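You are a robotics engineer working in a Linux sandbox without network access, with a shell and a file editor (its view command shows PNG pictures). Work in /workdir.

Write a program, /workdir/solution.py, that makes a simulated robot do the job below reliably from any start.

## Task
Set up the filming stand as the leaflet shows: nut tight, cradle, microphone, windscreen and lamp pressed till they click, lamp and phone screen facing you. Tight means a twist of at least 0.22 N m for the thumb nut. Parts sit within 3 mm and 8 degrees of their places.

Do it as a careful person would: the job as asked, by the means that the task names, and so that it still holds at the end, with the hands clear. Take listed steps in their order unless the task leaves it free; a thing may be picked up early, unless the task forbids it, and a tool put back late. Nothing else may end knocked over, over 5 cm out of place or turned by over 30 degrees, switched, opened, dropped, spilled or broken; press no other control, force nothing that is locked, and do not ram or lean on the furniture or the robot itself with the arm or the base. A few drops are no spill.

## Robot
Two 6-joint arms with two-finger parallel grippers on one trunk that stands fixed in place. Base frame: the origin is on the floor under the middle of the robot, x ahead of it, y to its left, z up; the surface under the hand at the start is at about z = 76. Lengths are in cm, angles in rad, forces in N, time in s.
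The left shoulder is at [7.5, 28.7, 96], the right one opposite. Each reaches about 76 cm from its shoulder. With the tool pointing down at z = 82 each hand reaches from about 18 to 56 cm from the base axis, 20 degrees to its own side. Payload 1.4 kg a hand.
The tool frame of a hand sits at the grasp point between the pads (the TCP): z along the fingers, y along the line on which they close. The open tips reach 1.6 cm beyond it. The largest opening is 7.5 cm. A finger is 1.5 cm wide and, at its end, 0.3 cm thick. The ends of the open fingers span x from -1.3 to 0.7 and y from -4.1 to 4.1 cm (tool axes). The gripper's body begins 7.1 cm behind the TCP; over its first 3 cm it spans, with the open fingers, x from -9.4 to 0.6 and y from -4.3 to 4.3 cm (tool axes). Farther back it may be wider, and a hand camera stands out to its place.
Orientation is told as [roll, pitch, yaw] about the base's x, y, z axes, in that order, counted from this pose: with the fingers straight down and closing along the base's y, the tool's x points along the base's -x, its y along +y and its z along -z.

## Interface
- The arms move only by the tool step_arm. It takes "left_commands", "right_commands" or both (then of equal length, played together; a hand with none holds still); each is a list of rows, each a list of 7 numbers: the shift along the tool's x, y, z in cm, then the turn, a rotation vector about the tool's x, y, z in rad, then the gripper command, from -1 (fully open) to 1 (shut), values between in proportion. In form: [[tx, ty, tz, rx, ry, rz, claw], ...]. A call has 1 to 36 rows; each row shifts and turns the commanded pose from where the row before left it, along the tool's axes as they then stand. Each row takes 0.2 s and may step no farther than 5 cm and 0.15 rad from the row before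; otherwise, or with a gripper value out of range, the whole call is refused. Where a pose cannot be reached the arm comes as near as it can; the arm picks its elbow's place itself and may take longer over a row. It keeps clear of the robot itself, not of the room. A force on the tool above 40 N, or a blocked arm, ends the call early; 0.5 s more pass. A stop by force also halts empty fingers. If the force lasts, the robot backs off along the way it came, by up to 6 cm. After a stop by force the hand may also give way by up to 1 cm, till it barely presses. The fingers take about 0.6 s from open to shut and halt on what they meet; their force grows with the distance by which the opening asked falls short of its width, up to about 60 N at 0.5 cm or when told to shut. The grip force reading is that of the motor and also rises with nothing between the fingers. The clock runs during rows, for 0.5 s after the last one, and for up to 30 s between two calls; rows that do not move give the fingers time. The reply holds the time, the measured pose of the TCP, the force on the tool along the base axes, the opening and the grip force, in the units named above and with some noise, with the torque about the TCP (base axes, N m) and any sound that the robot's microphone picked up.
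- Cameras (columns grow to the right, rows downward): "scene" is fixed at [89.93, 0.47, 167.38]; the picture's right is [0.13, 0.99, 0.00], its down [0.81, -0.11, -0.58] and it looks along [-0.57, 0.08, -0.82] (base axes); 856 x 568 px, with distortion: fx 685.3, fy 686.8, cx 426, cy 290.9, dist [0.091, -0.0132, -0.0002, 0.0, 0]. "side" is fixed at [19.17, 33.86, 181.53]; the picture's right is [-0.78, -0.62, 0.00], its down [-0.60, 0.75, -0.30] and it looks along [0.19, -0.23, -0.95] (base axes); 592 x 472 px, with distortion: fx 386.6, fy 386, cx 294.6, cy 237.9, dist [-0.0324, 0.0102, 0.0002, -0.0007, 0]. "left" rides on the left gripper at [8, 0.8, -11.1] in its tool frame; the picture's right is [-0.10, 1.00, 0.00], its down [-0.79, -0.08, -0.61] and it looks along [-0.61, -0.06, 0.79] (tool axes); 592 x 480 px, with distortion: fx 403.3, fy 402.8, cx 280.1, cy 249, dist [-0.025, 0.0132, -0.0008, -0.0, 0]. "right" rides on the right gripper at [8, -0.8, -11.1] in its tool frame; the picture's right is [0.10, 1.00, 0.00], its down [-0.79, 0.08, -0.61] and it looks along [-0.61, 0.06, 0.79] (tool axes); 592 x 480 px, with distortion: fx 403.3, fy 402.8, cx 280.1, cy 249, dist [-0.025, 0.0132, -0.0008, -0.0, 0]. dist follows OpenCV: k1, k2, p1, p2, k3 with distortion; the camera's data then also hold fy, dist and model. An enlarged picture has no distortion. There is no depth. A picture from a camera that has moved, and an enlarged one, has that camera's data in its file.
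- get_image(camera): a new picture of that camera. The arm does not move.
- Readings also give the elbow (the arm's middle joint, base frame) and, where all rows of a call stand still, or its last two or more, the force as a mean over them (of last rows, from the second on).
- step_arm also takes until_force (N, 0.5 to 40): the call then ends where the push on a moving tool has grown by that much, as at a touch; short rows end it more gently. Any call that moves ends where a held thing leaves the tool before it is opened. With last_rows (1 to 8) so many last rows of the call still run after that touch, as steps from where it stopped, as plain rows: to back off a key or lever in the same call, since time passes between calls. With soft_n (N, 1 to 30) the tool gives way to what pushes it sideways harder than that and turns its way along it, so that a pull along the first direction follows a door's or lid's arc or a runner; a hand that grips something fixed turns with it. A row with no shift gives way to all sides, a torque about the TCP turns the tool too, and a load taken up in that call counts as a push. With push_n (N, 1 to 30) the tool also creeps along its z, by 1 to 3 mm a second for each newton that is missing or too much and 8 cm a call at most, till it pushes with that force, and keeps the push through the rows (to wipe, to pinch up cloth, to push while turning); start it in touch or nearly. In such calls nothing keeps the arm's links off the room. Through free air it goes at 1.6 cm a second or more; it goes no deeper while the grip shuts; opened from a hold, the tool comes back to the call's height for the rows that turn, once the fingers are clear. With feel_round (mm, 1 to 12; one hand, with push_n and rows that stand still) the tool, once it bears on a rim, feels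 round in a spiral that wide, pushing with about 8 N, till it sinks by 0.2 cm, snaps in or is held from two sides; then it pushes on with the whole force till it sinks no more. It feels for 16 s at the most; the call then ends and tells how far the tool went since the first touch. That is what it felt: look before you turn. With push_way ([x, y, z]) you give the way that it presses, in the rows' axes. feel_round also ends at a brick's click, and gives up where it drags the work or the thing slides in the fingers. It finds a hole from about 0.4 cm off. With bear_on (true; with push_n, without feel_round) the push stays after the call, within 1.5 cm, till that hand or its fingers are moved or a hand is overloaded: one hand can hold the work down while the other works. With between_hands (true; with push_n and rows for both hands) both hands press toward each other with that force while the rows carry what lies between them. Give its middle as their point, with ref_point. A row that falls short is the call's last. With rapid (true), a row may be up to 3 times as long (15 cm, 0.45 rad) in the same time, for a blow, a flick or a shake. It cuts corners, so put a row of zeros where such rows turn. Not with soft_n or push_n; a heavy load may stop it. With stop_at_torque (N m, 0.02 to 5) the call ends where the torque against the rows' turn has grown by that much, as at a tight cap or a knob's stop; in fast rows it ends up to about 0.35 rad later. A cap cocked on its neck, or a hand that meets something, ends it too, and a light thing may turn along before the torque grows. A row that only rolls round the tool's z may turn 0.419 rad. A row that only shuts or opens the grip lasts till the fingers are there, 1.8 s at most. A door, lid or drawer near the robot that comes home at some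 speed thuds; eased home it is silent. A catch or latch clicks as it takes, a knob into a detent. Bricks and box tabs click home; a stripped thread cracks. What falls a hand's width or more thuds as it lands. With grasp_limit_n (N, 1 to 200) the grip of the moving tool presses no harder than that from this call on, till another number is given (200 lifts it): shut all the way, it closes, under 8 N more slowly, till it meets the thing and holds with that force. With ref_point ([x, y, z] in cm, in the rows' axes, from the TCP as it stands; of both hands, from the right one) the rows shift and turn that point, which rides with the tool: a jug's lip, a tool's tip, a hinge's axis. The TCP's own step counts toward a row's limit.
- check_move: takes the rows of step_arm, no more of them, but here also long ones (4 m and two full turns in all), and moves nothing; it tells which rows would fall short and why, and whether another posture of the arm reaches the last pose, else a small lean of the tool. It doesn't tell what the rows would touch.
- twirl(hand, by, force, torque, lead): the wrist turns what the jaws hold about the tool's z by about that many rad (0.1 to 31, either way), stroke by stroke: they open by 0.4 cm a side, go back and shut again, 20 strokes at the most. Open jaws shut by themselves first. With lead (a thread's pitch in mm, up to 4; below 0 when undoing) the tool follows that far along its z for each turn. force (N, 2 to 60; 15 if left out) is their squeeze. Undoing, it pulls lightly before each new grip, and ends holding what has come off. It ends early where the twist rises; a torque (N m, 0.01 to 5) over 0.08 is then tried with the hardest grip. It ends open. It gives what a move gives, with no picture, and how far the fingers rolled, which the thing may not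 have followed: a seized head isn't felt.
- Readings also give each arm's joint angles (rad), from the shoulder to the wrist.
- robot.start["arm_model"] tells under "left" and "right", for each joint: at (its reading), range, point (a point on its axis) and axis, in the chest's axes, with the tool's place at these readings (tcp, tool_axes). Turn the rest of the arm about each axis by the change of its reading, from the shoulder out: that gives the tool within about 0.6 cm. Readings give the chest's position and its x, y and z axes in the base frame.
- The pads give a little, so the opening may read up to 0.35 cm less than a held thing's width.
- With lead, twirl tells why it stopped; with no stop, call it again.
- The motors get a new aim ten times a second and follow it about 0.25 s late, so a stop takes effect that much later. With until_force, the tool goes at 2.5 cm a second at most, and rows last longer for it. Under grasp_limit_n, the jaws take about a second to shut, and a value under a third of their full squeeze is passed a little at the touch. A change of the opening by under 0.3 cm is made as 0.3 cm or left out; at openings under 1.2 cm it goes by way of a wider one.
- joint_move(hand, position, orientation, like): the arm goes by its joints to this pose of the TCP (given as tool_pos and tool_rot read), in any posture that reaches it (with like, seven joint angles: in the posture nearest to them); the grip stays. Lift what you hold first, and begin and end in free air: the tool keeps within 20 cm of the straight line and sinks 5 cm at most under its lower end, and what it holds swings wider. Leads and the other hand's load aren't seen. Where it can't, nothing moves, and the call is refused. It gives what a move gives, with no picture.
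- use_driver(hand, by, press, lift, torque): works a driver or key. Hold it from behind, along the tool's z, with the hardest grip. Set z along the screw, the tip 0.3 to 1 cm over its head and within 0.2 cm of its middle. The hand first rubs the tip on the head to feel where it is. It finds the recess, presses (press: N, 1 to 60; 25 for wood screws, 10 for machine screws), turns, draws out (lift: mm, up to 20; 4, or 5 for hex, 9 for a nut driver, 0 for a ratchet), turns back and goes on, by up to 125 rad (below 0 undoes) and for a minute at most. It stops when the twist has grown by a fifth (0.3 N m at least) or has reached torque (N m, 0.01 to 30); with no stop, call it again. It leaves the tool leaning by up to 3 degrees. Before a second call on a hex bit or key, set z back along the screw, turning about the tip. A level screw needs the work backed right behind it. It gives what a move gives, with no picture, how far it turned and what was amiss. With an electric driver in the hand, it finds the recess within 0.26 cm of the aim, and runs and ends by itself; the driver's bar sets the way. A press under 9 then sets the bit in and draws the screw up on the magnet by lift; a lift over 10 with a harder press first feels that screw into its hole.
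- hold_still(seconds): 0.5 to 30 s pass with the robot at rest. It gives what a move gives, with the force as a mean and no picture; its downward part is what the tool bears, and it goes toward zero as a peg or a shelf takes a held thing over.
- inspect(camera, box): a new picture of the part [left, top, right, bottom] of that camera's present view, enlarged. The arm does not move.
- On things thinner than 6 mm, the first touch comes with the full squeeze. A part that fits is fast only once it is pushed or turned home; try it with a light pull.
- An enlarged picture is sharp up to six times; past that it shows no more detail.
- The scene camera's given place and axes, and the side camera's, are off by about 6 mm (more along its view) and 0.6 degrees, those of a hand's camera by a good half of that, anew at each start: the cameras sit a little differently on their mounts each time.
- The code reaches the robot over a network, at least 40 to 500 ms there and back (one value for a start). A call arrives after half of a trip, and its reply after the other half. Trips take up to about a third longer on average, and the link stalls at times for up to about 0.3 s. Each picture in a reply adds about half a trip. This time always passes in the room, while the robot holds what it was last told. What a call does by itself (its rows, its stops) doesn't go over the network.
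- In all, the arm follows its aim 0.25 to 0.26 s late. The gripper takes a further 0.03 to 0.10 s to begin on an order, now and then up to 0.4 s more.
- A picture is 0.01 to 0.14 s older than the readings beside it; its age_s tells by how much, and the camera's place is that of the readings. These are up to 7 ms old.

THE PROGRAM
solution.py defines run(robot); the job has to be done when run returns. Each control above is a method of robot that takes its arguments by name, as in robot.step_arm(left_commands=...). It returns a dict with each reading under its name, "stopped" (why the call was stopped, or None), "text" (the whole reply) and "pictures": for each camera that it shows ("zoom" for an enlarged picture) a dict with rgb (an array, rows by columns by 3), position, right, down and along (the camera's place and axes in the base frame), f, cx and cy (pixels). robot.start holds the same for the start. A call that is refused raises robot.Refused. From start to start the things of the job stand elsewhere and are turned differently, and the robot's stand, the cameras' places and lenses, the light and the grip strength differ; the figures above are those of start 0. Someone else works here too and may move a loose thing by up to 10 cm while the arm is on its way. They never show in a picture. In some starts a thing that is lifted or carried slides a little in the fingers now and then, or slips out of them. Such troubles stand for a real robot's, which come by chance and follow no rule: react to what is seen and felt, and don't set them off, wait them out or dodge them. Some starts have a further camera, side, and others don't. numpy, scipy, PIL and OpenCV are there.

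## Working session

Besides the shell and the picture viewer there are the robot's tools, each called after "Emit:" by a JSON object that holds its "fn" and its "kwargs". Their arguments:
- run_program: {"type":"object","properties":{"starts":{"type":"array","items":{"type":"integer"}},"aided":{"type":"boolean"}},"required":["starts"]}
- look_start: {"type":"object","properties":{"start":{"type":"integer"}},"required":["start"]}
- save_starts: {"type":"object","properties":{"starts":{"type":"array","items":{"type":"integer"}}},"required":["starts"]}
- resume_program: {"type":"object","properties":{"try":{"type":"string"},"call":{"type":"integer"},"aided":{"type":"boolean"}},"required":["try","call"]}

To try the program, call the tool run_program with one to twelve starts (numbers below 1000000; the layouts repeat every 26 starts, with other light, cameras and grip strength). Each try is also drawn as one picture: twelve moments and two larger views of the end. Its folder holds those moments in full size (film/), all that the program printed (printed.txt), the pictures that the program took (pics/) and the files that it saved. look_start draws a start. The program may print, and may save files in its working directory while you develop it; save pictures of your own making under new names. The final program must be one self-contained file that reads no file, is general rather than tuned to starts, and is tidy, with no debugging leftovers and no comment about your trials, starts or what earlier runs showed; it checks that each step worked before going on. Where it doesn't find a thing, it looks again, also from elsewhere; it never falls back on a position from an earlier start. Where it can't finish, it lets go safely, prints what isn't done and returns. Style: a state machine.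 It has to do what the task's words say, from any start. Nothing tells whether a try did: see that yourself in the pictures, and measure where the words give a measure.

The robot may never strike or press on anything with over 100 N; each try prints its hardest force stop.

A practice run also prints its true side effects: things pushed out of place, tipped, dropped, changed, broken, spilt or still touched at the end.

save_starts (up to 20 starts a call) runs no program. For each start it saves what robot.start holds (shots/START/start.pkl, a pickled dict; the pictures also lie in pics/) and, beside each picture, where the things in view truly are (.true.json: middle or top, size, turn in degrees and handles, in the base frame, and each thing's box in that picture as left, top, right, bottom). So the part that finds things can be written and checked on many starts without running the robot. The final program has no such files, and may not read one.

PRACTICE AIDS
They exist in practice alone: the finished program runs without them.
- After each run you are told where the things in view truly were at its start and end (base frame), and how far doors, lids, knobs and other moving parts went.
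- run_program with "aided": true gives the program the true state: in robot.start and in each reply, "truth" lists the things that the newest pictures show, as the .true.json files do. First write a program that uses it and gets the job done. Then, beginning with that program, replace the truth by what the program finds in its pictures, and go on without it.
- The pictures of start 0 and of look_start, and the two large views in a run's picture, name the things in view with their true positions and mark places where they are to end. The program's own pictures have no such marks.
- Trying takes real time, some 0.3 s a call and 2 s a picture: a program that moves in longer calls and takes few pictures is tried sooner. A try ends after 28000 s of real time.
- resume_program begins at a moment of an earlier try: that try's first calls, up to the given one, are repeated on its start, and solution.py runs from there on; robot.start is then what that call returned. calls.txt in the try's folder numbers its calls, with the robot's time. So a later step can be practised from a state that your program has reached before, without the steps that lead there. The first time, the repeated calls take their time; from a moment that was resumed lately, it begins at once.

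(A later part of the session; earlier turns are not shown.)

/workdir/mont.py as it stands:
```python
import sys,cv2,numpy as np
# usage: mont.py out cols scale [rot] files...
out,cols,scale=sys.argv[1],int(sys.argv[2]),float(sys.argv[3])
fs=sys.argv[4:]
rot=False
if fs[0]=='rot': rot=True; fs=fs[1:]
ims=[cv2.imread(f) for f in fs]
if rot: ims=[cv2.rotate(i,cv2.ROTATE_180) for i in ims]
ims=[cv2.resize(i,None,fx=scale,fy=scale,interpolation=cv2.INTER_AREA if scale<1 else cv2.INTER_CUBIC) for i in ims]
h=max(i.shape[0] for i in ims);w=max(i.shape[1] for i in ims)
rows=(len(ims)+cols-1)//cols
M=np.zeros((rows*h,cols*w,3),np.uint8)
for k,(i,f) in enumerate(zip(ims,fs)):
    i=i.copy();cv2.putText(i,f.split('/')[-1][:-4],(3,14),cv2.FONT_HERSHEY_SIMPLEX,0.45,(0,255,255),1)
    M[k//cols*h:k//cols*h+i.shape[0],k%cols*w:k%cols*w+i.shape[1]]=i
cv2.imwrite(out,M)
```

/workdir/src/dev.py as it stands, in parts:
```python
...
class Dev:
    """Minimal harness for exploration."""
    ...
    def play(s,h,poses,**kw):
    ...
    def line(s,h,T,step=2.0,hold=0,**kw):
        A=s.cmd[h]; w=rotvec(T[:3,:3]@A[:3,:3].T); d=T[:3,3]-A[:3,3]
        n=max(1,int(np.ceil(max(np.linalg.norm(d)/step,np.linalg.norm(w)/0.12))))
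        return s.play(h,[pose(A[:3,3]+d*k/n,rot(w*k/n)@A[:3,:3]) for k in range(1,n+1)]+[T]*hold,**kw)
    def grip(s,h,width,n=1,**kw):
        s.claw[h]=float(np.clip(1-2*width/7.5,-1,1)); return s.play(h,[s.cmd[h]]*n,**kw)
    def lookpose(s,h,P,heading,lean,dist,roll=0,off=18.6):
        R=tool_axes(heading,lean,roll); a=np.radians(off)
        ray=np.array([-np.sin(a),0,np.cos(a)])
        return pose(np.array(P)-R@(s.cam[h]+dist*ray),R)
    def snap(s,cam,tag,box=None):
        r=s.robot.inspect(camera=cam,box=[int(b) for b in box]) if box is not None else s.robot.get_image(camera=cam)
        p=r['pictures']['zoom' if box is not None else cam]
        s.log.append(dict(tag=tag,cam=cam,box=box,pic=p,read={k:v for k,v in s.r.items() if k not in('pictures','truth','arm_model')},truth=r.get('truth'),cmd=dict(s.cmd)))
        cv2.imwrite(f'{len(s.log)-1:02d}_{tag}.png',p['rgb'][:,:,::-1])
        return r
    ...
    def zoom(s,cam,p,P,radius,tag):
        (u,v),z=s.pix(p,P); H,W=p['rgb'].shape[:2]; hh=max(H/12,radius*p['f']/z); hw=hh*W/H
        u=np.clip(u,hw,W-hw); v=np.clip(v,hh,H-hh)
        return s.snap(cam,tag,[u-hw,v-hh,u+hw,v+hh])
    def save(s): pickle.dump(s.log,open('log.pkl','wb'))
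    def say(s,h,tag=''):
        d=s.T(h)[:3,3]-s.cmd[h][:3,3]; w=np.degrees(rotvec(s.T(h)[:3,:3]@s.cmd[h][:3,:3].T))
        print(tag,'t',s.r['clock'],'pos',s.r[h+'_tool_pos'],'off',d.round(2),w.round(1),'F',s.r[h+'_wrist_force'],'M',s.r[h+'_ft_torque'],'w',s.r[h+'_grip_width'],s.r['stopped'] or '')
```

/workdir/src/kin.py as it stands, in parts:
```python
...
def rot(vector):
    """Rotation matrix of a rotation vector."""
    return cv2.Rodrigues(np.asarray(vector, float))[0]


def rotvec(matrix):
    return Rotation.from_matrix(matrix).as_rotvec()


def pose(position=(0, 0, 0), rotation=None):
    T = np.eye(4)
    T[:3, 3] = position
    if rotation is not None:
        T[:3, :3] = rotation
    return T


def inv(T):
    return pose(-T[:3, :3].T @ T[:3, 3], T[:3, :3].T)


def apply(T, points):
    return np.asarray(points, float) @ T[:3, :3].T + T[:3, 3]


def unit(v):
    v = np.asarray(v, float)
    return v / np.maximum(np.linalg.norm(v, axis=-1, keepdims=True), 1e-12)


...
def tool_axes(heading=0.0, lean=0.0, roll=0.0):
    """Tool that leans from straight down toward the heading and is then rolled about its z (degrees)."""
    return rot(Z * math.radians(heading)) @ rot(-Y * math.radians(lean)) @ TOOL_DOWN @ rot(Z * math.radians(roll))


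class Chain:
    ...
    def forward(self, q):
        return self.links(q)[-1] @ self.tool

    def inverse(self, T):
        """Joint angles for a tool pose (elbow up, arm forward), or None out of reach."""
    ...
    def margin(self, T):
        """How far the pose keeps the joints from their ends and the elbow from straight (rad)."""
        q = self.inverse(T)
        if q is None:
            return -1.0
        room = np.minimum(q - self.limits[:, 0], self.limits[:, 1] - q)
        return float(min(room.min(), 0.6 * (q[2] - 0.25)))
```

```bash
cd /workdir
cat > src/shape.py <<'E'


DARK, LIGHT, RED, METAL, WOOD = range(5)
TONES = np.array([[-1, 0], [1, 0], [0, 1], [0, 0], [0, 0.6]])


def circle(radius, sides=48, phase=0.0):
    a = (np.arange(sides) + phase) * 2 * math.pi / sides
    return radius * np.c_[np.cos(a), np.sin(a)]


def rectangle(depth, width, corner=0.0, steps=4):
    quadrants = [(1, 1), (-1, 1), (-1, -1), (1, -1)]
    if not corner:
        return np.array(quadrants) * [depth / 2, width / 2]
    arc = np.linspace(0, math.pi / 2, steps + 1)
    return np.vstack([np.multiply(s, [depth / 2 - corner, width / 2 - corner])
                      + corner * np.c_[np.cos(arc + k * math.pi / 2), np.sin(arc + k * math.pi / 2)]
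                      for k, s in enumerate(quadrants)])


def inset(outline, by):
    """A convex outline with each side moved inward."""
    side = unit(np.roll(outline, -1, 0) - outline)
    inward = np.c_[-side[:, 1], side[:, 0]]
    before = np.roll(inward, 1, 0)
    return outline + by * (inward + before) / (1 + (inward * before).sum(1, keepdims=True))


def at_height(outline, z):
    return np.c_[outline, np.full(len(outline), float(z))]


def prism(outline, profile):
    """Rings of an outline, for a profile of (inset, height)."""
    return np.array([at_height(inset(outline, by), z) for by, z in profile])


def lathe(profile, sides=48, phase=0.0):
    """Rings of a turned body, for a profile of (radius, height)."""
    return np.array([at_height(circle(r, sides, phase), z) for r, z in profile])


def rounded(bottom, top, radius):
    """Profile of a slab with rounded rims."""
    arc = [(radius * (1 - math.sin(a)), radius * (1 - math.cos(a))) for a in np.linspace(0, math.pi / 2, 4)]
    return [(by, bottom + h) for by, h in arc] + [(by, top - h) for by, h in arc[::-1]]


class Shape:
    """A thing's edges (to find it in pictures) and convex solids (for hiding and for clearance)."""

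    def __init__(self):
        self.ends = np.zeros((0, 2, 3))
        self.normals = np.zeros((0, 2, 3))
        self.tones = np.zeros((0, 2), int)
        self.drawn = np.zeros(0, bool)
        self.solids = []

    def edges(self, a, b, left, right, tones, T=None):
        """Edges from a to b, with the normals and tones of the faces to their left and right."""
        T = np.eye(4) if T is None else T
        ends = np.stack([a, b], -2).reshape(-1, 2, 3)
        normals = np.stack([np.broadcast_to(n, np.shape(a)) for n in (left, right)], -2).reshape(-1, 2, 3)
        tones = np.stack([np.broadcast_to(t, np.shape(a)[:-1]) for t in tones], -1).reshape(-1, 2)
        bend = (normals[:, 0] * normals[:, 1]).sum(1)
        self.drawn = np.r_[self.drawn, (bend < 0.55) | (tones[:, 0] != tones[:, 1])]
        self.ends = np.concatenate([self.ends, apply(T, ends)])
        self.normals = np.concatenate([self.normals, normals @ T[:3, :3].T])
        self.tones = np.concatenate([self.tones, tones])
        return self

    def solid(self, points, T=None):
        points = np.reshape(points, (-1, 3))
        points = points if T is None else apply(T, points)
        planes = np.unique(ConvexHull(points).equations.round(4), axis=0)
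        middle = (points.max(0) + points.min(0)) / 2
        self.solids.append((planes, middle, np.linalg.norm(points - middle, axis=1).max()))
        return self

    def loft(self, rings, tone, T=None, solid=True, base=None):
        """A skin over rings, from the lowest up; base is the tone of a surface that it rises from."""
        ahead = np.roll(rings, -1, 1)
        faces = unit(np.cross(ahead[1:] - rings[:-1], rings[1:] - ahead[:-1]))
        band = np.broadcast_to(tone, len(faces))
        cap = np.broadcast_to(Z, faces[:1].shape)
        skin = np.concatenate([-cap if base is None else cap, faces, cap])
        tones = np.r_[band[0] if base is None else base, band, band[-1]][:, None]
        self.edges(rings, ahead, skin[1:], skin[:-1], (tones[1:], tones[:-1]), T)
        self.edges(rings[:-1], rings[1:], np.roll(faces, 1, 1), faces, (band[:, None], band[:, None]), T)
        return self.solid(rings[:, ::max(1, rings.shape[1] // 16)], T) if solid else self

    def mark(self, outline, z, inside, outside, T=None):
        """A patch or a hole's rim on a face that looks up."""
        ring = at_height(outline, z)
        return self.edges(ring, np.roll(ring, -1, 0), Z, Z, (inside, outside), T)

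    def hides(self, eye, points, grow=-0.04):
        """Which points are hidden from the eye (both in the shape's frame)."""
        hidden = np.zeros(len(points), bool)
        rays = points - eye
        length = np.linalg.norm(rays, axis=1)
        for planes, middle, radius in self.solids:
            near = np.flatnonzero(np.linalg.norm(np.cross(rays, middle - eye), axis=1) < (radius + abs(grow)) * length)
            if len(near):
                slope = rays[near] @ planes[:, :3].T
                cut = (grow - planes[:, 3] - planes[:, :3] @ eye) / np.where(np.abs(slope) < 1e-9, 1e-9, slope)
                enter = np.where(slope <= -1e-9, cut, 0).max(1)
                leave = np.where(slope > -1e-9, cut, 1).min(1)
                hidden[near] |= np.maximum(enter, 0) < np.minimum(leave, 1)
        return hidden

    def distance(self, points):
        """About how far points (in the shape's frame) lie outside it."""
        gap = np.full(len(points), 9.0)
        for planes, middle, radius in self.solids:
            near = np.flatnonzero(np.linalg.norm(points - middle, axis=1) < radius + 5)
            if len(near):
                gap[near] = np.minimum(gap[near], (points[near] @ planes[:, :3].T + planes[:, 3]).max(1))
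        return gap


class Body:
    """A shape (or a camera, which has none) at a pose in the base frame."""

    def __init__(self, name, shape=None, T=None, blur=-0.04):
        self.name, self.shape, self.blur = name, shape, blur
        self.T = np.eye(4) if T is None else np.array(T)

    @property
    def position(self):
        return self.T[:3, 3]
E
cat > src/vision.py <<'E'


class View:
    """One picture without distortion, tied to a camera body."""

    def __init__(self, picture, camera=None):
        rgb = np.asarray(picture['rgb'], np.uint8)
        self.f, self.centre = float(picture['f']), np.array([picture['cx'], picture['cy']], float) - PIXEL_ORIGIN
        self.size = np.array(rgb.shape[1::-1])
        if 'dist' in picture:
            lens = lambda fy: np.array([[self.f, 0, self.centre[0]], [0, fy, self.centre[1]], [0, 0, 1]])
            maps = cv2.initUndistortRectifyMap(lens(picture.get('fy', self.f)), np.array(picture['dist'], float), None,
                                               lens(self.f), tuple(map(int, self.size)), cv2.CV_32FC1)
            rgb = cv2.remap(rgb, *maps, cv2.INTER_CUBIC, borderMode=cv2.BORDER_REPLICATE)
        u, _, vt = np.linalg.svd(np.c_[picture['right'], picture['down'], picture['along']])
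        self.camera = camera or Body('camera', T=pose(picture['position'], u @ vt))
        self.rgb = cv2.GaussianBlur(rgb.astype(np.float32), (0, 0), 0.7)
        self.maps = {}

    def project(self, points):
        p = apply(inv(self.camera.T), points)
        return self.centre + self.f * p[..., :2] / np.maximum(p[..., 2:], 0.5), p[..., 2]

    def shows(self, points, border=4):
        uv, depth = self.project(points)
        return (depth > 3) & (uv > border).all(-1) & (uv < self.size - 1 - border).all(-1)

    def colours(self, uv):
        uv = np.asarray(uv, np.float32)
        flat = uv.reshape(-1, uv.shape[-2], 2)
        return cv2.remap(self.rgb, flat, None, cv2.INTER_LINEAR, borderMode=cv2.BORDER_REPLICATE).reshape(*uv.shape[:-1], 3)

    def response(self, kind, direction, slack):
        """How well each pixel shows an edge of this kind (0 any, 1 brighter, 2 redder) and direction."""
        key = (kind, direction, slack)
        if key in self.maps:
            return self.maps[key]
        if 'slopes' not in self.maps:
            log = np.log(cv2.GaussianBlur(self.rgb, (0, 0), 0.7) + 14)
            channels = log.mean(2), (log[..., 0] - log[..., 1]) * 1.5
            self.maps['slopes'] = [[cv2.Sobel(c, cv2.CV_32F, *d) / 8 for d in ((1, 0), (0, 1))] for c in channels]
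        if slack:
            step = max(1, slack // 2)
            wide = cv2.dilate(self.response(kind, direction, 0), np.ones((slack + 1 | 1,) * 2, np.uint8))
            small = cv2.resize(wide, None, fx=1 / step, fy=1 / step, interpolation=cv2.INTER_AREA)
            result = cv2.GaussianBlur(small, (0, 0), 0.5 * slack / step)
        elif kind:
            gx, gy = self.maps['slopes'][kind - 1]
            angle = direction * math.pi / 8
            along = np.maximum(gx * math.cos(angle) + gy * math.sin(angle), 0)
            power = gx * gx + gy * gy + 1e-8
            aligned = along * along / power
            result = aligned * aligned * aligned * power / (power + (0.035 if kind == 1 else 0.05) ** 2)
        else:
            result = np.maximum.reduce([self.response(k, d % 16, 0) for k in (1, 2) for d in (direction, direction + 8)])
        self.maps[key] = result
        return result


class Outline:
    """The points of a body's edges that a view should show."""

    def __init__(self, view, body, others=(), spacing=7.0, border=4):
        self.view, self.body = view, body
        shape = body.shape
        eye = apply(inv(body.T), view.camera.position)
        sight = unit(eye - shape.ends.mean(1))
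        facing = np.einsum('nkc,nc->nk', shape.normals, sight)
        front = facing > 0
        contour = front[:, 0] != front[:, 1]
        keep = np.flatnonzero(contour | (shape.drawn & (facing.min(1) > 0.1)))
        uv, depth = view.project(apply(body.T, shape.ends[keep]))
        length = np.minimum(np.linalg.norm(uv[:, 1] - uv[:, 0], axis=1), 4000) * (depth.min(1) > 1)
        total = np.r_[0, np.cumsum(length)]
        marks = np.arange(spacing / 2, total[-1], spacing)
        k = np.searchsorted(total, marks) - 1
        edge = keep[k]
        a, b = shape.ends[edge, 0], shape.ends[edge, 1]
        points = a + (b - a) * ((marks - total[k]) / length[k])[:, None]
        world = apply(body.T, points)
        seen = np.flatnonzero(view.shows(world, border))
        seen = seen[~shape.hides(eye, points[seen])]
        for other in others:
            if other is not body:
                back = inv(other.T)
                seen = seen[~other.shape.hides(apply(back, view.camera.position), apply(back, world[seen]), other.blur)]
        edge = edge[seen]
        self.points, self.tangents = points[seen], unit(b - a)[seen]
        contrast = (TONES[shape.tones[edge]] * (front[edge] * [1, -1])[..., None]).sum(1)
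        self.kind = np.where(contrast[:, 1] != 0, 2, np.where(contrast[:, 0] != 0, 1, 0))
        self.sign = np.where(np.where(self.kind == 2, contrast[:, 1], contrast[:, 0]) < 0, -1.0, 1.0)
        self.weight = np.where(contour[edge] | (self.kind > 0), 1.0, 0.4)

    def __len__(self):
        return len(self.points)

    def place(self):
        """Pixels, edge normals (toward the brighter or redder side) and pixel motion per shift of each point."""
        self.world = apply(self.body.T, self.points)
        self.uv, depth = self.view.project(self.world)
        axes = self.view.camera.T[:3, :3].T
        slope = (self.uv - self.view.centre)[..., None] * axes[2]
        self.motion = (self.view.f * axes[:2] - slope) / np.maximum(depth, 0.5)[:, None, None]
        along = unit(np.einsum('nij,nj->ni', self.motion, self.tangents @ self.body.T[:3, :3].T))
        self.normal = np.c_[along[:, 1], -along[:, 0]] * self.sign[:, None]
        return self

    def candidates(self, reach):
        """The strongest edges across each point: their pixels and strengths."""
        across = np.arange(-reach - 2, reach + 3.0)
        along = np.array([-2.0, 0, 2])[:, None, None, None] * np.c_[-self.normal[:, 1], self.normal[:, 0]][:, None]
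        colour = self.view.colours(self.uv[:, None] + across[:, None] * self.normal[:, None] + along).mean(0)
        step, level = colour[:, 2:] - colour[:, :-2], (colour[:, 2:] + colour[:, :-2]) / 2
        size = np.linalg.norm(step, axis=2)
        change = step / (level + 14)
        agrees = np.where(self.kind[:, None] == 2, change[..., 0] - change[..., 1], change.sum(2)) > 0
        contrast = np.linalg.norm(change, axis=2)[:, 1:-1]
        before, here, after = size[:, :-2], size[:, 1:-1], size[:, 2:]
        strength = contrast ** 2 / (contrast ** 2 + 0.16 ** 2) * ((here >= before) & (here > after) & (here > 3.5))
        strength *= np.where(agrees[:, 1:-1] | (self.kind[:, None] == 0), 1.0, np.where(self.kind == 1, 0.4, 0.1)[:, None])
        offset = across[2:-2] + 0.5 * (before - after) / np.minimum(before - 2 * here + after, -1e-6) * (strength > 0)
        best = np.argsort(-strength, 1)[:, :4]
        self.offsets = np.take_along_axis(offset, best, 1) + (self.uv * self.normal).sum(1, keepdims=True)
        self.strengths = np.take_along_axis(strength, best, 1)
        self.found = self.uv[:, None] + np.take_along_axis(offset, best, 1)[..., None] * self.normal[:, None]
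        return self

    def misfit(self, tolerance):
        """Distance to the likeliest edge (pixels), and how far it is to be trusted."""
        gaps = ((self.found - self.uv[:, None]) * self.normal[:, None]).sum(2)
        trust = self.strengths / (1 + (gaps / tolerance) ** 2) ** 2
        rows, best = np.arange(len(gaps)), trust.argmax(1)
        return gaps[rows, best], trust[rows, best]


class Freedom:
    """How a body may differ from its present pose: spreads of shift (cm) and turn (degrees) about a pivot."""

    def __init__(self, body, shift, turn, pivot=None, axes=None, riders=()):
        self.bodies = [body, *riders]
        self.homes = [b.T.copy() for b in self.bodies]
        self.pivot = np.array(body.position if pivot is None else pivot, float)
        axes = np.eye(3) if axes is None else axes
        self.basis = block_diag(axes * np.broadcast_to(shift, 3), axes * np.radians(np.broadcast_to(turn, 3)))

    def set(self, amount):
        step = self.basis @ amount
        R = rot(step[3:])
        self.centre = self.pivot + step[:3]
        for body, home in zip(self.bodies, self.homes):
            body.T = pose(self.centre - R @ self.pivot, R) @ home

    def jacobian(self, outline):
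        sign = (outline.body in self.bodies) - (outline.view.camera in self.bodies)
        turn = np.cross((outline.world - self.centre)[:, None], outline.motion)
        return sign * np.concatenate([outline.motion, turn], 2) @ self.basis


class Fit:
    """Moves free bodies and cameras till the bodies' edges lie on those in the views."""

    def __init__(self, pairs, freedoms, others=()):
        self.pairs, self.freedoms, self.others = pairs, freedoms, others
        self.set(np.zeros(6 * len(freedoms)))

    def set(self, state):
        self.state = state
        for freedom, amount in zip(self.freedoms, state.reshape(-1, 6)):
            freedom.set(amount)

    def outlines(self, spacing, border=4):
        made = (Outline(view, body, self.others, spacing, border) for view, body in self.pairs)
        return [o.place() for o in made if len(o) > 1]

    def jacobian(self, outline):
        return np.concatenate([f.jacobian(outline) for f in self.freedoms], 2)

    def guesses(self, count, rng):
        """Likely states from a random search that narrows step by step."""
        outlines = self.outlines(7.0, -15)
        if not outlines:
            return [self.state]
        share = min(1.0, 320 / sum(map(len, outlines)))
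        parts = []
        for o in outlines:
            pick = np.flatnonzero(rng.random(len(o)) < max(share, 25 / len(o)))
            direction = np.round(np.arctan2(o.normal[:, 1], o.normal[:, 0]) * 8 / math.pi).astype(int)
            group = o.kind * 16 + direction % np.where(o.kind, 16, 8)
            parts.append((o.view, o.uv[pick], self.jacobian(o)[pick], group[pick], o.weight[pick], o.normal[pick]))
        rows = np.vstack([np.einsum('ni,nij->nj', p[5], p[2]) for p in parts])
        spread, ways = np.linalg.eigh(rows.T @ rows / len(rows))
        spread = np.sqrt(np.maximum(spread, 1e-9))
        states = np.vstack([np.zeros(len(spread)), 1.2 * rng.standard_normal((2500, len(spread))) * (spread > 1) @ ways.T])
        for slack in [s for s in (24, 14, 8, 4, 2) if s < max(0.7 * spread.max(), 5)]:
            scores = np.zeros(len(states))
            for view, uv, jacobian, groups, weight, _ in parts:
                step = max(1, slack // 2)
                moved = (uv[..., None] + jacobian @ (states - self.state).T + 0.5) / step
                for g in np.unique(groups):
                    image, k = view.response(g // 16, g % 16, slack), groups == g
                    u, v = moved[k, 0].astype(int), moved[k, 1].astype(int)
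                    inside = (u >= 0) & (v >= 0) & (u < image.shape[1]) & (v < image.shape[0])
                    scores += weight[k] @ np.where(inside, image[v * inside, u * inside], 0.2)
            scores = scores / sum(p[4].sum() for p in parts) - 0.006 * (states ** 2).sum(1)
            order = np.argsort(-scores)[:400]
            pixels, free, kept = states[order] @ ways * spread, np.ones(len(order), bool), []
            while free.any() and len(kept) < 24:
                kept.append(np.argmax(free))
                free &= np.linalg.norm(pixels - pixels[kept[-1]], axis=1) > max(0.5 * slack, 2.5)
            best = states[order[kept]]
            jitter = rng.standard_normal((60, len(best), len(spread))) * np.minimum(0.4 * slack / spread, 0.6) * (spread > 1)
            states = np.vstack([best, (best + jitter * rng.uniform(0.3, 1.2, (60, 1, 1)) @ ways.T).reshape(-1, len(spread))])
        return list(best[:count])

    def refine(self, tolerances=(4.0, 2.5, 1.5, 1.0), spacing=7.0):
        """Robust least squares from the present state; gives the share of the edges that is borne out."""
        self.quality, self.support, self.shares = 0.0, 0.0, {}
        self.information = np.eye(len(self.state))
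        for tolerance in tolerances:
            outlines = [o.candidates(int(2 * tolerance + 2)) for o in self.outlines(spacing)]
            if not outlines:
                return 0.0
            for _ in range(4):
                information, pull = np.eye(len(self.state)), -self.state
                for o in outlines:
                    gaps, trust = o.misfit(tolerance)
                    rows = np.einsum('ni,nij->nj', o.normal, self.jacobian(o))
                    weighted = rows.T * trust * o.weight * spacing / 7 / (EDGE_NOISE * max(tolerance, 1)) ** 2
                    information, pull = information + weighted @ rows, pull + weighted @ gaps
                self.set(self.state + np.linalg.solve(information, pull))
                outlines = [o.place() for o in outlines]
        self.information, self.last = information, outlines
        for o in outlines:
            got, of = self.shares.get(o.body.name, (0, 0))
            self.shares[o.body.name] = (got + o.misfit(1.8)[1] @ o.weight, of + o.weight.sum())
        self.support = sum(got for got, _ in self.shares.values())
        self.quality = self.support / (sum(of for _, of in self.shares.values()) + 4)
        return self.quality

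    def solve(self, count=4, seed=0):
        """Searches, refines the best guesses and keeps the one that the views bear out best."""
        results = []
        for guess in [self.state, *self.guesses(count, np.random.default_rng(seed))]:
            self.set(guess)
            results.append((self.refine((3.5, 2.0, 1.3), 11.0) - 0.003 * self.state @ self.state, self.state))
        self.set(max(results, key=lambda r: r[0])[1])
        return self.refine((1.6, 1.0), 6.0)

    def share(self, body):
        got, of = self.shares.get(body.name, (0, 0))
        return got / (of + 4)
E
cat > src/head.py <<'E'
import math

import cv2
import numpy as np
from scipy.linalg import block_diag
from scipy.spatial import ConvexHull
from scipy.spatial.transform import Rotation

PIXEL_ORIGIN = 0.5
EDGE_NOISE = 1.2
E
sed -i '1,4d' src/kin.py
cat > cad0.py <<'E'
# parametric CAD used for measuring
P=dict(foot_d=12,foot_w=19,foot_h=1.6,foot_c=1.8,foot_f=0.25,post_x=2.5,fl_r=2.1,fl_z=2.0,col_r=1.3,col_z=6.1,
 key_n=1.8,key_f=1.3,key_x0=-0.7,key_x1=0.7,key_z=6.8,key_t=7.05,key_i=0.15,th_r=0.58,th_z=9.0,sp_d=0.65,sp_w=0.9,sp_z=11.2,sp_i=0.1,
 ring_x=-2.5,ring_y=0,ring_i=0.1,ring_o=0.35,ring_h=0.35,
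 egg_a=2.5,egg_b=1.6,egg_k=0.2,egg_h=1.2,btn_y=0.7,btn_r=0.75,btn_h=1.25,
 bar_l=11.4,bar_r=-16.4,bar_w=3.0,bar_cx=0.7,bar_cy=0.7,hole_n=1.95,hole_f=1.4,hole_x0=-0.75,hole_x1=0.75,mic_y=10,mic_hole=0.45,red_i=0.55,red_o=1.05,sq_y=-14.4,sq=1.15,
 rest_a=8,rest_b=-8,rest_w=1.0,rest_l=6,rest_h=1.0,
 b1x=-3,b1y=-21,b1d=3,b1w=4,b1h=1.3,b1s=1.2,b2x=-3,b2y=17,b2d=3.2,b2w=3.2,b2h=1.3,b2r=0.45,
 pb_d=9.4,pb_w=2.8,pb_h=2.0,lb_r=2.0,lb_h=1.2,
 nut_r=1.72,nut_h=1.5,nut_i=0.62,nut_c=0.08,
 cr_w=7.9,cr_d=1.6,cr_h=3.2,cr_p=0.9,cr_s=1.05,cr_sw=7.4,cr_sd=1.0,cr_i=0.1,
 m_r=1.05,m_h=4.3,m_p=0.9,m_pr=0.4,m_pc=0.28,m_pz=0.3,m_b0=3.4,m_b1=3.8,m_hr=0.85,m_hz=5.9,m_tr=0.65,m_t=6.2,
 w_r=1.7,w_z1=2.6,w_r2=1.45,w_z2=3.4,w_r3=0.8,w_z3=3.9,w_h=4.0,w_r0=1.6,w_z0=0.15,
 ph_w=7.2,ph_d=0.8,ph_h=14.7,ph_f=0.2,sc_w=6.7,sc_h=14.2,
 l_z=11.1,l_o=8.0,l_i=5.7,l_x0=-1.2,l_x1=1.2,l_xm=-0.4,l_c=0.3,st_r=1.1,st_z=3.2)
def egg(p):
    a=np.arange(16)*2*np.pi/16
    return np.c_[p['egg_b']*np.sin(a)*(1-p['egg_k']*np.cos(a)),-p['egg_a']*np.cos(a)]
def trap(n,f,x0,x1): return np.array([[x1,f/2],[x0,n/2],[x0,-n/2],[x1,-f/2]])
def build(p,name):
    s=Shape(); g=lambda *k:[p[i] for i in k]
    if name=='foot':
        T=pose([p['post_x'],0,0])
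        s.loft(prism(rectangle(p['foot_d'],p['foot_w'],p['foot_c']),rounded(0,p['foot_h'],p['foot_f'])),DARK)
        s.loft(lathe([(p['fl_r'],p['foot_h']),(p['fl_r'],p['fl_z'])]),DARK,T,base=DARK)
        s.loft(lathe([(p['col_r'],p['fl_z']),(p['col_r'],p['col_z']-.1),(p['col_r']-.1,p['col_z'])]),DARK,T,base=DARK)
        s.loft(prism(trap(*g('key_n','key_f','key_x0','key_x1')),[(0,p['col_z']),(0,p['key_z']),(p['key_i'],p['key_t'])]),METAL,T,base=DARK)
        s.loft(lathe([(p['th_r'],p['key_t']),(p['th_r'],p['th_z'])]),METAL,T,base=METAL)
        s.loft(prism(rectangle(p['sp_d'],p['sp_w']),[(0,p['th_z']+.2),(0,p['sp_z']),(p['sp_i'],11.4)]),METAL,T,base=METAL)
        z=p['foot_h']
        s.loft(prism(egg(p),[(-p['ring_o'],z),(-p['ring_o'],z+p['ring_h']),(-p['ring_i'],z+p['ring_h']),(-p['ring_i'],z),(0.3,z)]),[RED,RED,RED,DARK],pose([p['ring_x'],p['ring_y'],0]),solid=False,base=DARK)
    if name=='remote':
        s.loft(prism(egg(p),[(0,0),(0,p['egg_h'])]),LIGHT).mark(circle(p['btn_r'])+[0,p['btn_y']],p['btn_h'],RED,LIGHT)
    if name=='bar':
        w=p['bar_w']/2
        s.loft(prism(np.array([[w,p['bar_r']],[w,p['bar_l']-p['bar_cy']],[w-p['bar_cx'],p['bar_l']],[-w+p['bar_cx'],p['bar_l']],[-w,p['bar_l']-p['bar_cy']],[-w,p['bar_r']]]),[(0,0),(0,1)]),METAL)
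        s.mark(trap(*g('hole_n','hole_f','hole_x0','hole_x1')),1,DARK,METAL).mark(rectangle(p['sq'],p['sq'])+[0,p['sq_y']],1,DARK,METAL)
        c=[0,p['mic_y']]
        s.mark(circle(p['red_o'])+c,1.02,RED,METAL).mark(circle(p['red_i'])+c,1.02,METAL,RED).mark(circle(p['mic_hole'])+c,1,DARK,METAL)
    if name=='board':
        s.loft(prism(rectangle(34,86),[(0,-.9),(0,0)]),METAL)
        for k in 'ab': s.loft(prism(rectangle(p['rest_l'],p['rest_w']),[(0,0),(0,p['rest_h']-.1),(.1,p['rest_h'])]),WOOD,pose([-12,p['rest_'+k],0]),base=METAL)
        T=pose([p['b1x'],p['b1y'],0]); s.loft(prism(rectangle(p['b1d'],p['b1w']),[(0,0),(0,p['b1h'])]),WOOD,T,base=METAL).mark(rectangle(p['b1s'],p['b1s']),p['b1h'],DARK,METAL,T)
        T=pose([p['b2x'],p['b2y'],0]); s.loft(prism(rectangle(p['b2d'],p['b2w']),[(0,0),(0,p['b2h'])]),WOOD,T,base=METAL).mark(circle(p['b2r']),p['b2h'],DARK,METAL,T)
        s.loft(prism(rectangle(p['pb_d'],p['pb_w']),[(0,0),(0,p['pb_h'])]),WOOD,pose([7.5,-32,0]),base=METAL)
        s.loft(lathe([(p['lb_r'],0),(p['lb_r'],p['lb_h'])]),WOOD,pose([7,30,0]),base=METAL)
    if name=='nut':
        r,h,c=g('nut_r','nut_h','nut_c'); s.loft(lathe([(r-c,0),(r,c),(r,h-c),(r-c,h)]),RED).mark(circle(p['nut_i']),h,DARK,METAL)
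    if name=='cradle':
        s.loft(prism(rectangle(p['cr_d'],p['cr_w']),[(0,0),(0,p['cr_h'])]),DARK).mark(rectangle(p['cr_sd'],p['cr_sw']),p['cr_h'],DARK,METAL)
        s.loft(prism(rectangle(p['cr_s'],p['cr_s']),[(p['cr_i'],-p['cr_p']),(0,-p['cr_p']+.25),(0,0)]),METAL)
    if name=='mic':
        r=p['m_r']
        s.loft(lathe([(r-.08,0),(r,.08),(r,p['m_b0']),(r,p['m_b1']),(r,p['m_h']-.08),(r-.08,p['m_h'])]),[DARK,DARK,RED,DARK,DARK])
        s.loft(lathe([(p['m_pc'],-p['m_p']),(p['m_pr'],-p['m_p']+p['m_pz']),(p['m_pr'],0)]),METAL)
        s.loft(lathe([(p['m_hr'],p['m_h']),(p['m_hr'],p['m_hz']),(p['m_tr'],p['m_t'])]),METAL,base=DARK)
    if name=='wind':
        s.loft(lathe([(p['w_r0'],0),(p['w_r'],p['w_z0']),(p['w_r'],p['w_z1']),(p['w_r2'],p['w_z2']),(p['w_r3'],p['w_z3']),(0.05,p['w_h'])]),RED)
    if name=='phone':
        T=pose([0,0,p['ph_h']/2],rot(-Y*np.pi/2)); f=p['ph_f']
        s.loft(prism(rectangle(p['ph_h'],p['ph_w'],f+.02,3),rounded(-p['ph_d']/2,p['ph_d']/2,f)),RED,T).mark(rectangle(p['sc_h'],p['sc_w']),p['ph_d']/2,DARK,RED,T)
    if name=='lamp':
        T=pose([0,0,p['l_z']],rot(-Y*np.pi/2)); o,i,c=g('l_o','l_i','l_c'); f,b,m=-p['l_x0'],-p['l_x1'],-p['l_xm']
        prof=[(i+c,b),(o-c,b),(o,b+c),(o,m),(o,f-c),(o-c,f),(i+c,f),(i,f-c),(i,m),(i,b+c),(i+c,b)]
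        R=lathe(prof,64); s.loft(R,[DARK]*3+[LIGHT]*5+[DARK]*2,T,solid=False); s.drawn&=np.abs(np.linalg.norm(s.ends[:,0,1:]-[0,p['l_z']],axis=1)-i-c)>1e-3
        for k in range(0,64,4): s.solid(R[:,[k,(k+4)%64]]*[1.0,1.0,1],T)
        s.loft(lathe([(p['st_r'],0),(p['st_r'],p['st_z'])]),DARK)
    return s
E
cat > tools.py <<'E'
import pickle,json,glob,os,sys,time
for _f in ('head','kin','shape','vision'): exec(open(f'/workdir/src/{_f}.py').read())
np.set_printoptions(precision=2,suppress=True,linewidth=170)
def overlay(view,bodies,others=(),scale=1,flip=True):
    im=cv2.resize(np.clip(view.rgb,0,255).astype(np.uint8)[:,:,::-1],None,fx=scale,fy=scale,interpolation=cv2.INTER_CUBIC).copy()
    for b in bodies:
        o=Outline(view,b,others or bodies,4.0)
        if len(o)<2: continue
        o.place().candidates(4); g,t=o.misfit(1.8)
        for p,tt in zip(o.uv,t):
            u,v=np.round((p+.5)*scale-.5).astype(int); cv2.circle(im,(u,v),1 if scale>1 else 0,(0,255,0) if tt>.35 else (255,0,255),-1)
            if scale==1: im[v:v+2,u:u+1]=(0,255,0) if tt>.35 else (255,0,255)
    return cv2.rotate(im,cv2.ROTATE_180) if flip else im
def sheet(ims,path,cols=3,labels=None):
    h=max(i.shape[0] for i in ims);w=max(i.shape[1] for i in ims)
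    M=np.zeros(((len(ims)+cols-1)//cols*h,min(cols,len(ims))*w,3),np.uint8)
    for k,i in enumerate(ims):
        i=i.copy()
        if labels: cv2.putText(i,str(labels[k]),(3,14),cv2.FONT_HERSHEY_SIMPLEX,0.45,(0,255,255),1)
        M[k//cols*h:k//cols*h+i.shape[0],k%cols*w:k%cols*w+i.shape[1]]=i
    cv2.imwrite(path,M)
def truth(s):
    T={}
    for f in glob.glob(f'/workdir/shots/{s}/pics/*.true.json'):
        for t in json.load(open(f))['things']: T[t['name'].split()[-1]]=t
    return T
def start(s): return pickle.load(open(f'/workdir/shots/{s}/start.pkl','rb'))
E
cat > t2.py <<'E'
exec(open('tools.py').read()); exec(open('cad0.py').read())
S={n:build(P,n) for n in ['foot','bar','board','phone','lamp']}
ims=[]
for s,c in [(0,'scene'),(1,'scene')]:
    d=start(s);t=truth(s);b=np.array([*t['board']['centre'][:2],76.9])
    B=[Body('board',S['board'],pose(b)),Body('foot',S['foot'],pose(b+[5,0,0])),Body('bar',S['bar'],pose(b+[-12,1.5,1])),Body('phone',S['phone'],pose(b+[7.5,-32,0],rot(Z*np.pi/2))),Body('lamp',S['lamp'],pose(b+[7,30,1.2]))]
    v=View(d['pictures'][c]);t0=time.time()
    F=Fit([(v,x) for x in B],[Freedom(v.camera,0.6,0.6)],B); print(F.solve(),F.state,F.shares,time.time()-t0)
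    im=overlay(v,B,scale=2,flip=False); ims.append(im[440:1100,260:1600] if s==0 else im[330:1136,260:1100])
cv2.imwrite('v/a.png',ims[0])
E
python3 t2.py
```

```text
0.46426535624438575 [ 1.84  0.15  1.64 -0.82 -0.57 -0.31] {'board': (np.float64(137.98800077685112), np.float64(387.8)), 'foot': (np.float64(90.50734747056441), np.float64(150.60000000000002)), 'bar': (np.float64(50.42142929173703), np.float64(98.00000000000001)), 'phone': (np.float64(14.48914454806634), np.float64(26.0)), 'lamp': (np.float64(69.27817421089527), np.float64(114.80000000000001))} 0.4999864101409912
0.5361347083396656 [-1.5   0.73 -0.43  0.72  0.09  0.39] {'board': (np.float64(134.76479227056421), np.float64(273.2)), 'foot': (np.float64(67.66581613174664), np.float64(131.4)), 'bar': (np.float64(47.96700248115091), np.float64(82.60000000000001)), 'phone': (np.float64(16.11629543205322), np.float64(28.0)), 'lamp': (np.float64(81.75920022193176), np.float64(130.4))} 0.3159346580505371
```

View /workdir/v/a.png

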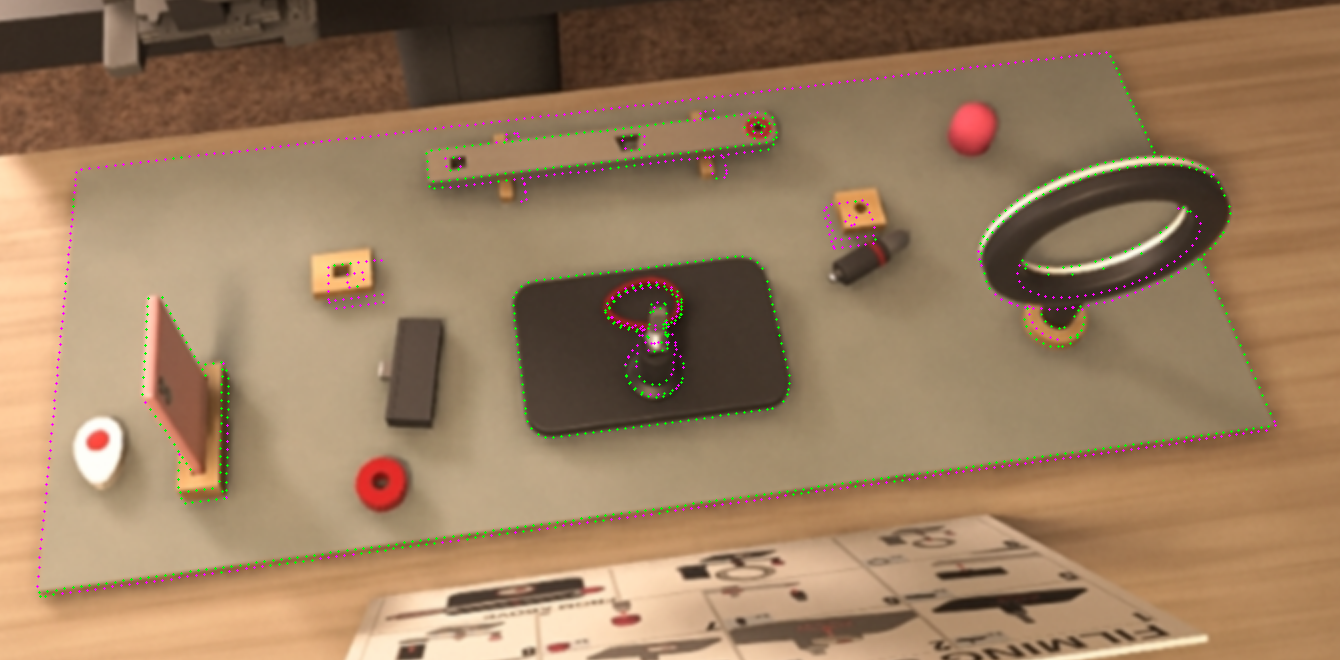

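```bash
cd /workdir; python3 - <<'E'
s=open('src/dev.py').read()
s=s.replace("    def grip(s,","""    def jmove(s,h,T,hold=2,**kw):
        c=s.chain[h]; a=c.inverse(s.cmd[h]); b=c.inverse(T)
        n=max(2,int(np.ceil(max(np.abs(a-b).max()/0.07,np.linalg.norm(T[:3,3]-s.cmd[h][:3,3])/2.5,np.linalg.norm(rotvec(T[:3,:3]@s.cmd[h][:3,:3].T))/0.09))))
        return s.play(h,[c.forward(a+(b-a)*k/n) for k in range(1,n)]+[T]*(1+hold),**kw)
    def grip(s,""")
open('src/dev.py','w').write(s)
s=open('src/vision.py').read()
s=s.replace("        edge = edge[seen]\n","        edge = edge[seen]\n        self.edge, self.frac = edge, ((marks - total[k]) / length[k])[seen]\n").replace("0.16 ** 2","0.11 ** 2")
open('src/vision.py','w').write(s)
E
cat > exp.py <<'E'
def run(robot):
    D=Dev(robot); rng=np.random.default_rng(int(abs(robot.start['left_tool_pos'][0]*100)))
    t={x['name'].split()[-1]:np.array(x['centre']) for x in robot.start['truth']}
    foot=t['foot']; b=np.array([foot[0]-5,foot[1],76.9])
    park={'left':pose([20,36,101],tool_axes(10,15)),'right':pose([20,-36,101],tool_axes(-10,15))}
    D.jmove('left',park['left']); D.jmove('right',park['right'])
    p=robot.start['pictures']['scene']
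    for n,P,r in [('post',b+[7.5,0,6.5],6),('ring',b+[2.5,0,1.6],4),('barl',b+[-12,8,2],5),('barr',b+[-12,-11,2],5),('b1',b+[-4,-21.5,1],4),('b2',b+[-4,18.5,1],4),('pb',b+[7.5,-32,3],6),('lb',b+[7,30,3],5),
       ('remote',t['remote'],3),('nut',t['nut'],3),('cradle',t['cradle'],5),('mic',t['microphone'],4),('wind',t['windscreen'],3),('lamp',t['lamp'],11),('phone',t['phone'],9)]:
        D.zoom('scene',p,P,r,'s_'+n)
    for h in ('right','left'):
        sg=1 if h=='left' else -1
        k=0
        while k<22:
            T=D.lookpose(h,b+[4,0,3]+rng.normal(0,1.5,3),rng.uniform(-80,80),rng.uniform(-5,50),rng.uniform(21,30),roll=rng.choice([0,0,rng.uniform(-60,60)]),off=rng.uniform(16,30))
            if D.chain[h].margin(T)<0.12 or T[2,3]<91 or apply(T,D.cam[h])[2]<90 or abs(T[1,3]-b[1])>14 or abs(apply(T,D.cam[h])[1]-b[1])>20: continue
            k+=1
            if k%3==0:
                A=T.copy(); A[:3,3]+=rng.normal(0,.8,3); D.jmove(h,A); D.say(h,'pre'); D.snap(h,h[0]+'cal'); D.line(h,T,hold=2)
            else: D.jmove(h,T)
            D.say(h); pic=D.snap(h,h[0]+'cal')['pictures'][h]
            if k%5==0: D.zoom(h,pic,b+[7.5,0,7.5],4.5,h[0]+'postz')
            if k%11==0: D.zoom(h,pic,b+[2.5,0,1.6],3,h[0]+'ringz')
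        D.jmove(h,park[h])
    D.save()
E
cat src/head.py src/kin.py src/dev.py exp.py > solution.py
```

```text
(no output)
```

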